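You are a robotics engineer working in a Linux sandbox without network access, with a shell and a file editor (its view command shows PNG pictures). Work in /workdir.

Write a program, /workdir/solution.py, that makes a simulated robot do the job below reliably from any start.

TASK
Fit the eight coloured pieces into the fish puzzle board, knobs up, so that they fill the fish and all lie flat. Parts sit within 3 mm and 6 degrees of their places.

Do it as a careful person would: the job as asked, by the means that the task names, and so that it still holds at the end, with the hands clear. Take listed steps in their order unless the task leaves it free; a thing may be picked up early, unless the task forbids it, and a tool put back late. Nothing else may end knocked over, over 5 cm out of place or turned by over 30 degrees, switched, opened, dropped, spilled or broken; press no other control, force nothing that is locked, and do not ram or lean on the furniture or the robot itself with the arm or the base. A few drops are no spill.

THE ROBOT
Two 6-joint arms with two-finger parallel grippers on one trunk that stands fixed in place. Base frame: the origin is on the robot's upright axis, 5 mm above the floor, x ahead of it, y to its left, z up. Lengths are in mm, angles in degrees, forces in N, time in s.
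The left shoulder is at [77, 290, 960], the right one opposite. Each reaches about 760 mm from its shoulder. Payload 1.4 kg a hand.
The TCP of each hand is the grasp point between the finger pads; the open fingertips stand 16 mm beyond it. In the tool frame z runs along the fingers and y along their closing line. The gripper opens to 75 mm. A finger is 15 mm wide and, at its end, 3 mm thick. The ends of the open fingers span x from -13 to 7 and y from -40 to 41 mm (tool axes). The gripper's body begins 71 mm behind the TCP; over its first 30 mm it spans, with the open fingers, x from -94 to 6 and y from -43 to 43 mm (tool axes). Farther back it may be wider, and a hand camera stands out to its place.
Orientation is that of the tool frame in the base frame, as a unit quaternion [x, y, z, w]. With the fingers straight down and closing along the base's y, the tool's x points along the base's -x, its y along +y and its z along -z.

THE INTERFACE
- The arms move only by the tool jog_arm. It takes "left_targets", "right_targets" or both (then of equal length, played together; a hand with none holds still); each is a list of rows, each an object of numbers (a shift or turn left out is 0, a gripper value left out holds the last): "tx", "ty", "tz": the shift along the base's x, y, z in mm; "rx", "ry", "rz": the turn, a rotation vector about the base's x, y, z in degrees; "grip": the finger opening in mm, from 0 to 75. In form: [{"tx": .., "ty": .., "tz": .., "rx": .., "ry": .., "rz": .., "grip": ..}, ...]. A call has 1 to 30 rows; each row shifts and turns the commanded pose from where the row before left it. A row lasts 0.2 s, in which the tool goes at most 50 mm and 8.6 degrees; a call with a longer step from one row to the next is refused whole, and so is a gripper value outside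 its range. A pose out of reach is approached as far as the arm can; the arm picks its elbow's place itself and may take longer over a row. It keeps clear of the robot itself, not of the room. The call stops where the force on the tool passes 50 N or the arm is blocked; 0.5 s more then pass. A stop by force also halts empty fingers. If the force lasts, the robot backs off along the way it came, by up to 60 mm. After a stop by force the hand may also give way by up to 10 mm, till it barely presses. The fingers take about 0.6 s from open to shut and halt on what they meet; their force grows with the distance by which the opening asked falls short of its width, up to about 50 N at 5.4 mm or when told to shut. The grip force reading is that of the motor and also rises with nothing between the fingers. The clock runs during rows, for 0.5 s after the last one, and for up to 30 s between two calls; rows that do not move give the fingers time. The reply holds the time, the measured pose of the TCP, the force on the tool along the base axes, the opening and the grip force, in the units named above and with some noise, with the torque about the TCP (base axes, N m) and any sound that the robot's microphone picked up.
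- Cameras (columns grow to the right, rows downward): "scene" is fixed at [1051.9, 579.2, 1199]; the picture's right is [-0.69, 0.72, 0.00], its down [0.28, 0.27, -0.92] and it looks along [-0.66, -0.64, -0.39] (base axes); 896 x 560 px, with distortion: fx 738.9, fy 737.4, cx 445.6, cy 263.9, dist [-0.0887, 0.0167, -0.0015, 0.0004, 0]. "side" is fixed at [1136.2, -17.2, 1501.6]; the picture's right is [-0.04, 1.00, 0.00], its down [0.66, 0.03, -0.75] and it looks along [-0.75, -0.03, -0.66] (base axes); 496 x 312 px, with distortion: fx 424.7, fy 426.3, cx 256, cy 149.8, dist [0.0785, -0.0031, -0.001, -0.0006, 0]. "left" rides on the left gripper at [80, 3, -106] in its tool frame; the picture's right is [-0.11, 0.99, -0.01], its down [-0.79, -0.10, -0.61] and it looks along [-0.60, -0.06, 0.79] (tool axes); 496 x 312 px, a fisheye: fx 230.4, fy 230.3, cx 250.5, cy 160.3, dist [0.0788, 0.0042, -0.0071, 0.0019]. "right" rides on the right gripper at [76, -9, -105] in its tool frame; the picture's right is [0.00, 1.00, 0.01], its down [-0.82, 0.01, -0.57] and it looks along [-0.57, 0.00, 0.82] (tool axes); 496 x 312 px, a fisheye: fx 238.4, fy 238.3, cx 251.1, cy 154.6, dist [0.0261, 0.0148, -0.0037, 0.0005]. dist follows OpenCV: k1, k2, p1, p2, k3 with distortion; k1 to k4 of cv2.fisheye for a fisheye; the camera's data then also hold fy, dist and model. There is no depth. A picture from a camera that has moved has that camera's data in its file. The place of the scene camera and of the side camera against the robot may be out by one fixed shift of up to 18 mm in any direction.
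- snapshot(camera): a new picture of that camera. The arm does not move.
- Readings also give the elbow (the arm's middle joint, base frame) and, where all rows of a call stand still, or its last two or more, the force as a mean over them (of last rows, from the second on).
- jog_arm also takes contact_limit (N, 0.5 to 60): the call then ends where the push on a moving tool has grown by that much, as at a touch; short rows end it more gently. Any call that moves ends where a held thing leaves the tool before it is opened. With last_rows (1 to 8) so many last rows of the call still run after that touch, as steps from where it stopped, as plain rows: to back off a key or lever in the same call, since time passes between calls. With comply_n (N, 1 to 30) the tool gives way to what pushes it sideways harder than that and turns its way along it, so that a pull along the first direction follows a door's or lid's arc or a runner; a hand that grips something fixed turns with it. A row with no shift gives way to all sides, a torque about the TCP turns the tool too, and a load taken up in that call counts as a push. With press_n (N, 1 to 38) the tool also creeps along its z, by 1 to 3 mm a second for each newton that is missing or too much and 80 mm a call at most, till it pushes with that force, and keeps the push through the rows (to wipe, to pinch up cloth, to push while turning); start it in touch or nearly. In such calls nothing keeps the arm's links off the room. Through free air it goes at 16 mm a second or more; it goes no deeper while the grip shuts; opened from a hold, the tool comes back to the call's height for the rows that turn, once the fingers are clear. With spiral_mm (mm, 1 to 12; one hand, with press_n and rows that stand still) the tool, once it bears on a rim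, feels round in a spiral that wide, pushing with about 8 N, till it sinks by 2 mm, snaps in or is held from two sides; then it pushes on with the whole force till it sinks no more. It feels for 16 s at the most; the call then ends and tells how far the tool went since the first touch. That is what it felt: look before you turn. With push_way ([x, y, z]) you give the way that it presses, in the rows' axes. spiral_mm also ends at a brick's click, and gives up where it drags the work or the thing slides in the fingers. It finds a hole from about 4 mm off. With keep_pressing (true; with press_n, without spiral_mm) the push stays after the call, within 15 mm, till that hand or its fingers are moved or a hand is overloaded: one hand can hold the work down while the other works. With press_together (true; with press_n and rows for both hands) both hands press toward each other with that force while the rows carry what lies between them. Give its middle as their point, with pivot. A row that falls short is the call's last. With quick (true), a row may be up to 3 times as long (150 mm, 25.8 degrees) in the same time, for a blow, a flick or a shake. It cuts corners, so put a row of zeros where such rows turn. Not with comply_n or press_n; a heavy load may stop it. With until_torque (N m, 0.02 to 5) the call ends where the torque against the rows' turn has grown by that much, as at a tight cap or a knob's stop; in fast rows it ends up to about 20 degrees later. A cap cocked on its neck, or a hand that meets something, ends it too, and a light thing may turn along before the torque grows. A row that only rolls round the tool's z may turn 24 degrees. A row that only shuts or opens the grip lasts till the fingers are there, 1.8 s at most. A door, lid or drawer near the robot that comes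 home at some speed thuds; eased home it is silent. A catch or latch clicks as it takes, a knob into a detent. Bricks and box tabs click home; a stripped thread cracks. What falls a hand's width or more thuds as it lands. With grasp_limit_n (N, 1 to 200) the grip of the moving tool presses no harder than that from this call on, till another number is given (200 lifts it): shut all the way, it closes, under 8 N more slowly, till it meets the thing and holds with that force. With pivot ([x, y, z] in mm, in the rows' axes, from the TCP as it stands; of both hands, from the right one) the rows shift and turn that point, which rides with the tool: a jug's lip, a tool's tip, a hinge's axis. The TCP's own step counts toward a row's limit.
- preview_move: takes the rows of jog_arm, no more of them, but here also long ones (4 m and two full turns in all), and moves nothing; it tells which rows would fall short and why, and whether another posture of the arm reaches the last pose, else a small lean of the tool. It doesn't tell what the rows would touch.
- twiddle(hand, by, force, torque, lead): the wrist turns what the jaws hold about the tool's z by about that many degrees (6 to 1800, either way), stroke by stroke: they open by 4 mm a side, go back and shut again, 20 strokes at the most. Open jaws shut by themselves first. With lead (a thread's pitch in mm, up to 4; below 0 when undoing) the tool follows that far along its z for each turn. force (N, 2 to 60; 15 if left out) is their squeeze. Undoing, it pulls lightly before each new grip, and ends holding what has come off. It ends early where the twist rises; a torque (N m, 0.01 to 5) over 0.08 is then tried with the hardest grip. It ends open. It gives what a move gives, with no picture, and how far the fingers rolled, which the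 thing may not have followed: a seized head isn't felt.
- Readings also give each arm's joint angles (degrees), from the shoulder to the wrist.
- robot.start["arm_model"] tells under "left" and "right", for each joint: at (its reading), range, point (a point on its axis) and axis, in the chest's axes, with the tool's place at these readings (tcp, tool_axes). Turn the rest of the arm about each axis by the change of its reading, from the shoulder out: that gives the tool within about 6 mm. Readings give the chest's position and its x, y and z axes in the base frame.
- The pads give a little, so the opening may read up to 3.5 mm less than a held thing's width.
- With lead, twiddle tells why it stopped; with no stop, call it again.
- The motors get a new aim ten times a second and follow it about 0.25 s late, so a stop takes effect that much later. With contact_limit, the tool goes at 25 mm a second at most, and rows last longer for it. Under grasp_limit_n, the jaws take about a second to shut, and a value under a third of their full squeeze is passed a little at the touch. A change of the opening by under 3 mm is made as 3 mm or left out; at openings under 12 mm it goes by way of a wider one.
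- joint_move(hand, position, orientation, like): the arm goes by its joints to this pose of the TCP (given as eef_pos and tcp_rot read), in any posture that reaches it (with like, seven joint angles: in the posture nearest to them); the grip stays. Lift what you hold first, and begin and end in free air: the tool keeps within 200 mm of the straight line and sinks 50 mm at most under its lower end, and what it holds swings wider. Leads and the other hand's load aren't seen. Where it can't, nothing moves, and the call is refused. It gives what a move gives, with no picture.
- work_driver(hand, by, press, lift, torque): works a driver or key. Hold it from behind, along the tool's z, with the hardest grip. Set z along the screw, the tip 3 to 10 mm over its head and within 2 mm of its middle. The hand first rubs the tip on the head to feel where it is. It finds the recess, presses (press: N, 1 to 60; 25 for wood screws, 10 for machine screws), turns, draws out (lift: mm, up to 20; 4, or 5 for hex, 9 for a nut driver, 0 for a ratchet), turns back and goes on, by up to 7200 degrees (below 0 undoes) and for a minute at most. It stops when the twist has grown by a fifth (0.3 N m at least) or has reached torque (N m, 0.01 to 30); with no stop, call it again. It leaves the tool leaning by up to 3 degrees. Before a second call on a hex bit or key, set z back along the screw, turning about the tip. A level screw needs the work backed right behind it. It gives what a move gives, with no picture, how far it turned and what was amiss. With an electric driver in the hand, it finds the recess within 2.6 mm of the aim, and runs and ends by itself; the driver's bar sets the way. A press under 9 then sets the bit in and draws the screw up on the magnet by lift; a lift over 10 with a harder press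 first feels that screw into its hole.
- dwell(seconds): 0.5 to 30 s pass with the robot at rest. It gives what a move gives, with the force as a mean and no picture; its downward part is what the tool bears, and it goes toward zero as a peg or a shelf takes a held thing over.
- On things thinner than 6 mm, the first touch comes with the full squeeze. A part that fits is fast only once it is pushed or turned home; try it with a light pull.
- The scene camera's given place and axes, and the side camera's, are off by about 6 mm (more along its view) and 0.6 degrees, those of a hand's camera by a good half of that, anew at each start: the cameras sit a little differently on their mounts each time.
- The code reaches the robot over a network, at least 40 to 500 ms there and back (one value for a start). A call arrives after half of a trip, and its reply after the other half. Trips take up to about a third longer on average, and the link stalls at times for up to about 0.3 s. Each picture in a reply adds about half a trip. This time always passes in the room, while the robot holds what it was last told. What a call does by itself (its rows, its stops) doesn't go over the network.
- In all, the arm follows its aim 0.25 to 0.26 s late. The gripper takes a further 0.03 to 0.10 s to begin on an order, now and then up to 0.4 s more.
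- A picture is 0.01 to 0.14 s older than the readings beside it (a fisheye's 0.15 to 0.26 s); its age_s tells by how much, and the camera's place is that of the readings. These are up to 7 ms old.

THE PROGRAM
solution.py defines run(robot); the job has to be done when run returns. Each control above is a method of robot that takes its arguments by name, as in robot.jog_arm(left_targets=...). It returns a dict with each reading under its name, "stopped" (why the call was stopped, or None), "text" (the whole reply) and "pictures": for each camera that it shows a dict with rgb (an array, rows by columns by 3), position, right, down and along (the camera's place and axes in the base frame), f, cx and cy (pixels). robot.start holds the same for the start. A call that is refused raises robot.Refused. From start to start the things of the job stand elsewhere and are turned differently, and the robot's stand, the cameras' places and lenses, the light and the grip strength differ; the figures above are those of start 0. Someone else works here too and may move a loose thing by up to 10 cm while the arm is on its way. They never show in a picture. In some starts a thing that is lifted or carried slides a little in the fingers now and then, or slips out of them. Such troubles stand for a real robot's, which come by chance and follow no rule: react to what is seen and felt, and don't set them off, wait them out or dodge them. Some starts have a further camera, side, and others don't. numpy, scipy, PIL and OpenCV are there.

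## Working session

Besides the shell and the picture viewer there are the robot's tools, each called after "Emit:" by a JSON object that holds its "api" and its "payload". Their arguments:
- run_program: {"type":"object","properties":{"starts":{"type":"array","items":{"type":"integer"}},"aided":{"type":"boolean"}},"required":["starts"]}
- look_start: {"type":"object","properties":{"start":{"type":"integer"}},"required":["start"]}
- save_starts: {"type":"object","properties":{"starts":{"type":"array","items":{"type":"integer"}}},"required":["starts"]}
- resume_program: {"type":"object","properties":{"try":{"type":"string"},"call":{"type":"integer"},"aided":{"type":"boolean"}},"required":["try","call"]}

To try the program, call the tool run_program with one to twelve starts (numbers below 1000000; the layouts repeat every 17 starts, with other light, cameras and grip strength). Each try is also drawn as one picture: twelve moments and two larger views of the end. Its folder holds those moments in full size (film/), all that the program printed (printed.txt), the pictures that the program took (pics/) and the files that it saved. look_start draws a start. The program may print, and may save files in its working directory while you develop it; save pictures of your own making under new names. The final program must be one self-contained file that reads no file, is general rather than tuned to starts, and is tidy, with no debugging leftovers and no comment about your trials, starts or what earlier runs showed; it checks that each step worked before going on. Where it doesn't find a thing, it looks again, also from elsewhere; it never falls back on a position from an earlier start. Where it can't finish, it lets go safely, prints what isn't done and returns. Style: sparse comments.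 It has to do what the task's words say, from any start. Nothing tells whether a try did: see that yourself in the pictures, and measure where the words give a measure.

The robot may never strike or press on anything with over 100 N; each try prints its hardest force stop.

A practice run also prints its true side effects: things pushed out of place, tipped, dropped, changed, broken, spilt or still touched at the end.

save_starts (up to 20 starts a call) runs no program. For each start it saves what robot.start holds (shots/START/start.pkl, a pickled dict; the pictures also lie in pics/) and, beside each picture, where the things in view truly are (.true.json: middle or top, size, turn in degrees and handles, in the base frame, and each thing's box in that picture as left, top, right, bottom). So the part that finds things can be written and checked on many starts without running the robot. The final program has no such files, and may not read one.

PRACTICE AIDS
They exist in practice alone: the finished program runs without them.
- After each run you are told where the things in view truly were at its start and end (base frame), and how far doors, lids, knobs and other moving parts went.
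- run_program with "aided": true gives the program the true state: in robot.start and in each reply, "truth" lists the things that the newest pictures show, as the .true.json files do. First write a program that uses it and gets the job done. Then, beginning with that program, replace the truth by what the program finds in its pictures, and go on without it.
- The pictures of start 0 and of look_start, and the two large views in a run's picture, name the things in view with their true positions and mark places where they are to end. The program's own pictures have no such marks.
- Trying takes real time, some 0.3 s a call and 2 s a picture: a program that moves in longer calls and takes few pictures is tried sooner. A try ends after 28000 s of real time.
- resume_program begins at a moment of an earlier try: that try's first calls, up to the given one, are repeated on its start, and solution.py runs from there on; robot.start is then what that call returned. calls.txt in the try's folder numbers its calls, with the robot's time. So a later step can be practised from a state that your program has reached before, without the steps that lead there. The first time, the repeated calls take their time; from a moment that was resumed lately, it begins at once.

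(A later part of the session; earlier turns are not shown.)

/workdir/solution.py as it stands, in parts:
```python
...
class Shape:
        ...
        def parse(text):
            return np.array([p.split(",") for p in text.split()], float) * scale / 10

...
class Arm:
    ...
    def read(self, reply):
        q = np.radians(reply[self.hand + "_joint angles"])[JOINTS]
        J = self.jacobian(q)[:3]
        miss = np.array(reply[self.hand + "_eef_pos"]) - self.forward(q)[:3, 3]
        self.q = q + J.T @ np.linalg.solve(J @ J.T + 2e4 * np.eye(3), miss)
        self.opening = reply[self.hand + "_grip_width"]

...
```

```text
start 322: the program ran to its end; ended at 864 s after 616 calls; force stops 0; side effects: none; picture: runs/034_start322/film.png
truly, at the start (base frame, mm): fish puzzle board middle [563.0, -115.0, 763.0], turned -82.0 degrees; yellow puzzle piece middle [646.0, -432.0, 767.0], turned -3.0 degrees; teal puzzle piece middle [392.0, -50.0, 767.0], turned 12.0 degrees; white puzzle piece middle [406.0, -182.0, 767.0], turned -164.0 degrees; orange puzzle piece middle [475.0, -434.0, 767.0], turned -38.0 degrees; blue puzzle piece middle [526.0, 164.0, 767.0], turned 173.0 degrees; red puzzle piece middle [387.0, 134.0, 767.0], turned 106.0 degrees; green puzzle piece middle [396.0, 258.0, 767.0], turned -32.0 degrees; purple puzzle piece middle [605.0, -320.0, 767.0], turned 175.0 degrees; tall table carton back long flap middle [628.0, 476.0, 906.0], turned to -0.0 degrees (shut 0.0, open 110.0); tall table carton first short flap middle [666.0, 433.0, 901.0], turned to -0.0 degrees (shut 0.0, open 110.0); flat table carton back long flap middle [616.0, 237.0, 824.0], turned to -0.0 degrees (shut 0.0, open 110.0); tall table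 carton middle [661.0, 480.0, 825.0], turned 96.0 degrees; tall table carton front long flap middle [695.0, 483.0, 906.0], turned to -0.0 degrees (shut 0.0, open 110.0); flat table carton middle [641.0, 235.0, 784.0], turned 85.0 degrees; flat table carton front long flap middle [667.0, 233.0, 824.0], turned to -0.0 degrees (shut 0.0, open 110.0)
truly, at the end (base frame, mm): fish puzzle board middle [563.0, -115.0, 763.0], turned -82.0 degrees; yellow puzzle piece middle [548.0, -16.0, 784.0], turned -82.0 degrees; teal puzzle piece middle [583.0, -57.0, 784.0], turned -81.0 degrees; white puzzle piece middle [539.0, -69.0, 784.0], turned -82.0 degrees; orange puzzle piece middle [562.0, -110.0, 784.0], turned -82.0 degrees; blue puzzle piece middle [569.0, -156.0, 784.0], turned -82.0 degrees; red puzzle piece middle [576.0, -206.0, 784.0], turned -82.0 degrees; green puzzle piece middle [622.0, -101.0, 784.0], turned -82.0 degrees; purple puzzle piece middle [505.0, -126.0, 784.0], turned -82.0 degrees; tall table carton back long flap middle [628.0, 476.0, 906.0], turned to -0.0 degrees (shut 0.0, open 110.0); tall table carton first short flap middle [666.0, 433.0, 901.0], turned to -0.0 degrees (shut 0.0, open 110.0); flat table carton back long flap middle [616.0, 237.0, 824.0], turned to -0.0 degrees (shut 0.0, open 110.0); tall table carton middle [661.0, 480.0, 825.0], turned 96.0 degrees; tall table carton front long flap middle [695.0, 483.0, 906.0], turned to -0.0 degrees (shut 0.0, open 110.0)
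truly, parts that move: tall table carton back long flap turns from 0 (shut) to 110 (open) degrees: -0 at the start, -0 to -0 on the way, -0 at the end; tall table carton first short flap turns from 0 (shut) to 110 (open) degrees: -0 at the start, -0 to -0 on the way, -0 at the end; flat table carton back long flap turns from 0 (shut) to 110 (open) degrees: -0 at the start, -0 to -0 on the way, -0 at the end; tall table carton front long flap turns from 0 (shut) to 110 (open) degrees: -0 at the start, -0 to -0 on the way, -0 at the end; flat table carton front long flap turns from 0 (shut) to 110 (open) degrees: -0 at the start, -0 to -0 on the way, -0 at the end; flat table carton first short flap turns from 0 (shut) to 110 (open) degrees: -0 at the start, -0 to -0 on the way, -0 at the end; tall table carton second short flap turns from 0 (shut) to 110 (open) degrees: -0 at the start, -0 to -0 on the way, -0 at the end; flat table carton second short flap turns from 0 (shut) to 110 (open) degrees: -0 at the start, -0 to -0 on the way, -0 at the end
All eight pieces lie flat in the board.

start 324: the program ran to its end; ended at 861 s after 571 calls; force stops 0; side effects: none; picture: runs/034_start324/film.png
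truly, at the start (base frame, mm): fish puzzle board middle [497.0, -185.0, 766.0], turned -75.0 degrees; yellow puzzle piece middle [339.0, -226.0, 770.0], turned -47.0 degrees; teal puzzle piece middle [459.0, 176.0, 770.0], turned 24.0 degrees; white puzzle piece middle [484.0, -475.0, 770.0], turned 1.0 degrees; orange puzzle piece middle [453.0, 41.0, 770.0], turned -168.0 degrees; blue puzzle piece middle [590.0, -488.0, 770.0], turned 99.0 degrees; red puzzle piece middle [407.0, -400.0, 770.0], turned 93.0 degrees; green puzzle piece middle [604.0, 24.0, 770.0], turned -171.0 degrees; purple puzzle piece middle [521.0, 275.0, 770.0], turned 17.0 degrees; tall table carton back long flap middle [657.0, 418.0, 899.0], turned to -0.0 degrees (shut 0.0, open 110.0); tall table carton first short flap middle [665.0, 365.0, 895.0], turned to -0.0 degrees (shut 0.0, open 110.0); tall table carton second short flap middle [705.0, 442.0, 895.0], turned to -0.0 degrees (shut 0.0, open 110.0)
truly, at the end (base frame, mm): fish puzzle board middle [497.0, -185.0, 766.0], turned -75.0 degrees; yellow puzzle piece middle [473.0, -94.0, 786.0], turned -76.0 degrees; teal puzzle piece middle [509.0, -129.0, 786.0], turned -76.0 degrees; white puzzle piece middle [469.0, -145.0, 786.0], turned -76.0 degrees; orange puzzle piece middle [495.0, -181.0, 786.0], turned -75.0 degrees; blue puzzle piece middle [506.0, -223.0, 786.0], turned -75.0 degrees; red puzzle piece middle [518.0, -270.0, 786.0], turned -75.0 degrees; green puzzle piece middle [550.0, -166.0, 786.0], turned -76.0 degrees; purple puzzle piece middle [443.0, -202.0, 786.0], turned -76.0 degrees; tall table carton back long flap middle [657.0, 418.0, 899.0], turned to -0.0 degrees (shut 0.0, open 110.0); tall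 table carton first short flap middle [665.0, 365.0, 895.0], turned to -0.0 degrees (shut 0.0, open 110.0)
truly, parts that move: tall table carton back long flap turns from 0 (shut) to 110 (open) degrees: -0 at the start, -0 to -0 on the way, -0 at the end; tall table carton first short flap turns from 0 (shut) to 110 (open) degrees: -0 at the start, -0 to -0 on the way, -0 at the end; tall table carton second short flap turns from 0 (shut) to 110 (open) degrees: -0 at the start, -0 to -0 on the way, -0 at the end; flat table carton first short flap turns from 0 (shut) to 110 (open) degrees: -0 at the start, -0 to -0 on the way, -0 at the end; flat table carton back long flap turns from 0 (shut) to 110 (open) degrees: -0 at the start, -0 to -0 on the way, -0 at the end; flat table carton front long flap turns from 0 (shut) to 110 (open) degrees: -0 at the start, -0 to -0 on the way, -0 at the end; flat table carton second short flap turns from 0 (shut) to 110 (open) degrees: -0 at the start, -0 to -0 on the way, -0 at the end; tall table carton front long flap turns from 0 (shut) to 110 (open) degrees: -0 at the start, -0 to -0 on the way, -0 at the end
Trying again: lost sight of the blue piece.
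All eight pieces lie flat in the board.
```

```bash
cd /workdir && cmp solution.py solution_v8_final.py && echo same_as_v8; ls runs | tail -15; for d in runs/034*; do [ -f $d/solution.py ] && cmp solution.py $d/solution.py && echo same $d; done; wc solution.py; cat meas.py; python meas.py <<E
306 557 -109 -92 561 -19 584 -61 542 -64 557 -104 556 -146 553 -192 612 -106 503 -109
307 497 -185 -75 473 -94 510 -129 469 -144 496 -181 506 -223 519 -270 550 -166 443 -202
308 407 -74 -85 397 28 430 -16 384 -25 406 -68 410 -116 416 -168 468 -61 346 -82
309 526 -156 -95 534 -59 557 -106 512 -107 526 -151 522 -197 519 -245 584 -155 468 -154
312 428 -14 -81 413 83 447 43 404 31 428 -9 434 -55 442 -104 486 0 371 -26
313 497 -185 -76 473 -91 510 -127 468 -143 495 -180 507 -224 519 -272 552 -165 442 -202
314 431 -149 -6 331 -139 379 -115 380 -162 426 -149 472 -153 524 -158 431 -88 428 -208
315 549 -202 -89 547 -111 573 -152 532 -157 549 -197 549 -239 549 -286 603 -195 495 -205
316 458 -154 16 373 -178 404 -144 419 -181 452 -155 492 -144 536 -132 438 -104 473 -203
321 540 -268 101 559 -364 522 -326 565 -312 540 -272 531 -228 522 -178 482 -285 596 -254
322 563 -115 -82 548 -16 583 -57 539 -69 562 -110 569 -156 576 -206 622 -101 505 -126
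324 497 -185 -75 473 -94 509 -129 469 -145 495 -181 506 -223 518 -270 550 -166 443 -202
E
```

```text
same_as_v8
033_start224
033_start225
033_start226
034_start306
034_start307
034_start308
034_start309
034_start312
034_start313
034_start314
034_start315
034_start316
034_start321
034_start322
034_start324
same runs/034_start306
same runs/034_start307
same runs/034_start308
same runs/034_start309
same runs/034_start312
same runs/034_start313
same runs/034_start314
same runs/034_start315
same runs/034_start316
same runs/034_start321
same runs/034_start322
same runs/034_start324
 1359  8459 70534 solution.py
import sys,numpy as np
from main import PIECES
mid=np.array([(lambda c:(c.min(0)+c.max(0))/2)(np.array([p.split(',') for p in t.split()],float)[1:]/10) for t in PIECES.values()])
for line in sys.stdin:
    if not line.strip(): continue
    n,*v=line.split(); v=np.array(v,float); b=v[:3]; P=v[3:].reshape(8,2)-b[:2]
    a=np.radians(b[2]); P=P@np.array([[np.cos(a),-np.sin(a)],[np.sin(a),np.cos(a)]])
    s=(P*mid).sum()/(mid*mid).sum(); print(n,'scale %.3f'%s,'worst offset %.1f mm'%np.linalg.norm(P-s*mid,axis=1).max())
306 scale 0.953 worst offset 1.1 mm
307 scale 0.996 worst offset 1.3 mm
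308 scale 1.083 worst offset 1.7 mm
309 scale 1.024 worst offset 1.1 mm
312 scale 1.038 worst offset 1.0 mm
313 scale 1.025 worst offset 1.2 mm
314 scale 1.062 worst offset 1.2 mm
315 scale 0.959 worst offset 1.4 mm
316 scale 0.932 worst offset 1.8 mm
321 scale 1.040 worst offset 1.6 mm
322 scale 1.054 worst offset 1.4 mm
324 scale 0.994 worst offset 1.7 mm
```

```bash
cd /workdir && grep -nE "open\(|pickle|imwrite|imread|truth|np\.load|np\.save|os\.|DEBUG" solution.py; echo "--- comments"; grep -n "#" solution.py | head -60; python -c "import ast;ast.parse(open('solution.py').read());print('ok')"
```

```text
--- comments
17:# The assembled puzzle at nominal size, in tenths of a mm. A piece's first point is its knob.
63:# Hue, its tolerance, and the least and greatest saturation of a piece's top.
353:        # Blur moves an edge towards its darker side, a narrow wall towards its brighter side.
419:    # Friction: how far a moving joint trails its aim, and the least one-row pulse that shifts a resting one.
480:        # In the arm's plane a point is a complex number: up + 1j * ahead.
887:# Points around the fingers, the gripper's body and the hand camera, in the tool's frame.
899:# How a piece may have moved in the fingers: its swing, the doubt about its tilt, and how unlikely that is.
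1058:        # A nearly straight elbow is unsteady.
1147:        # A mismatch along the table is put down to the parts, one in height or tilt to the arm.
ok
```

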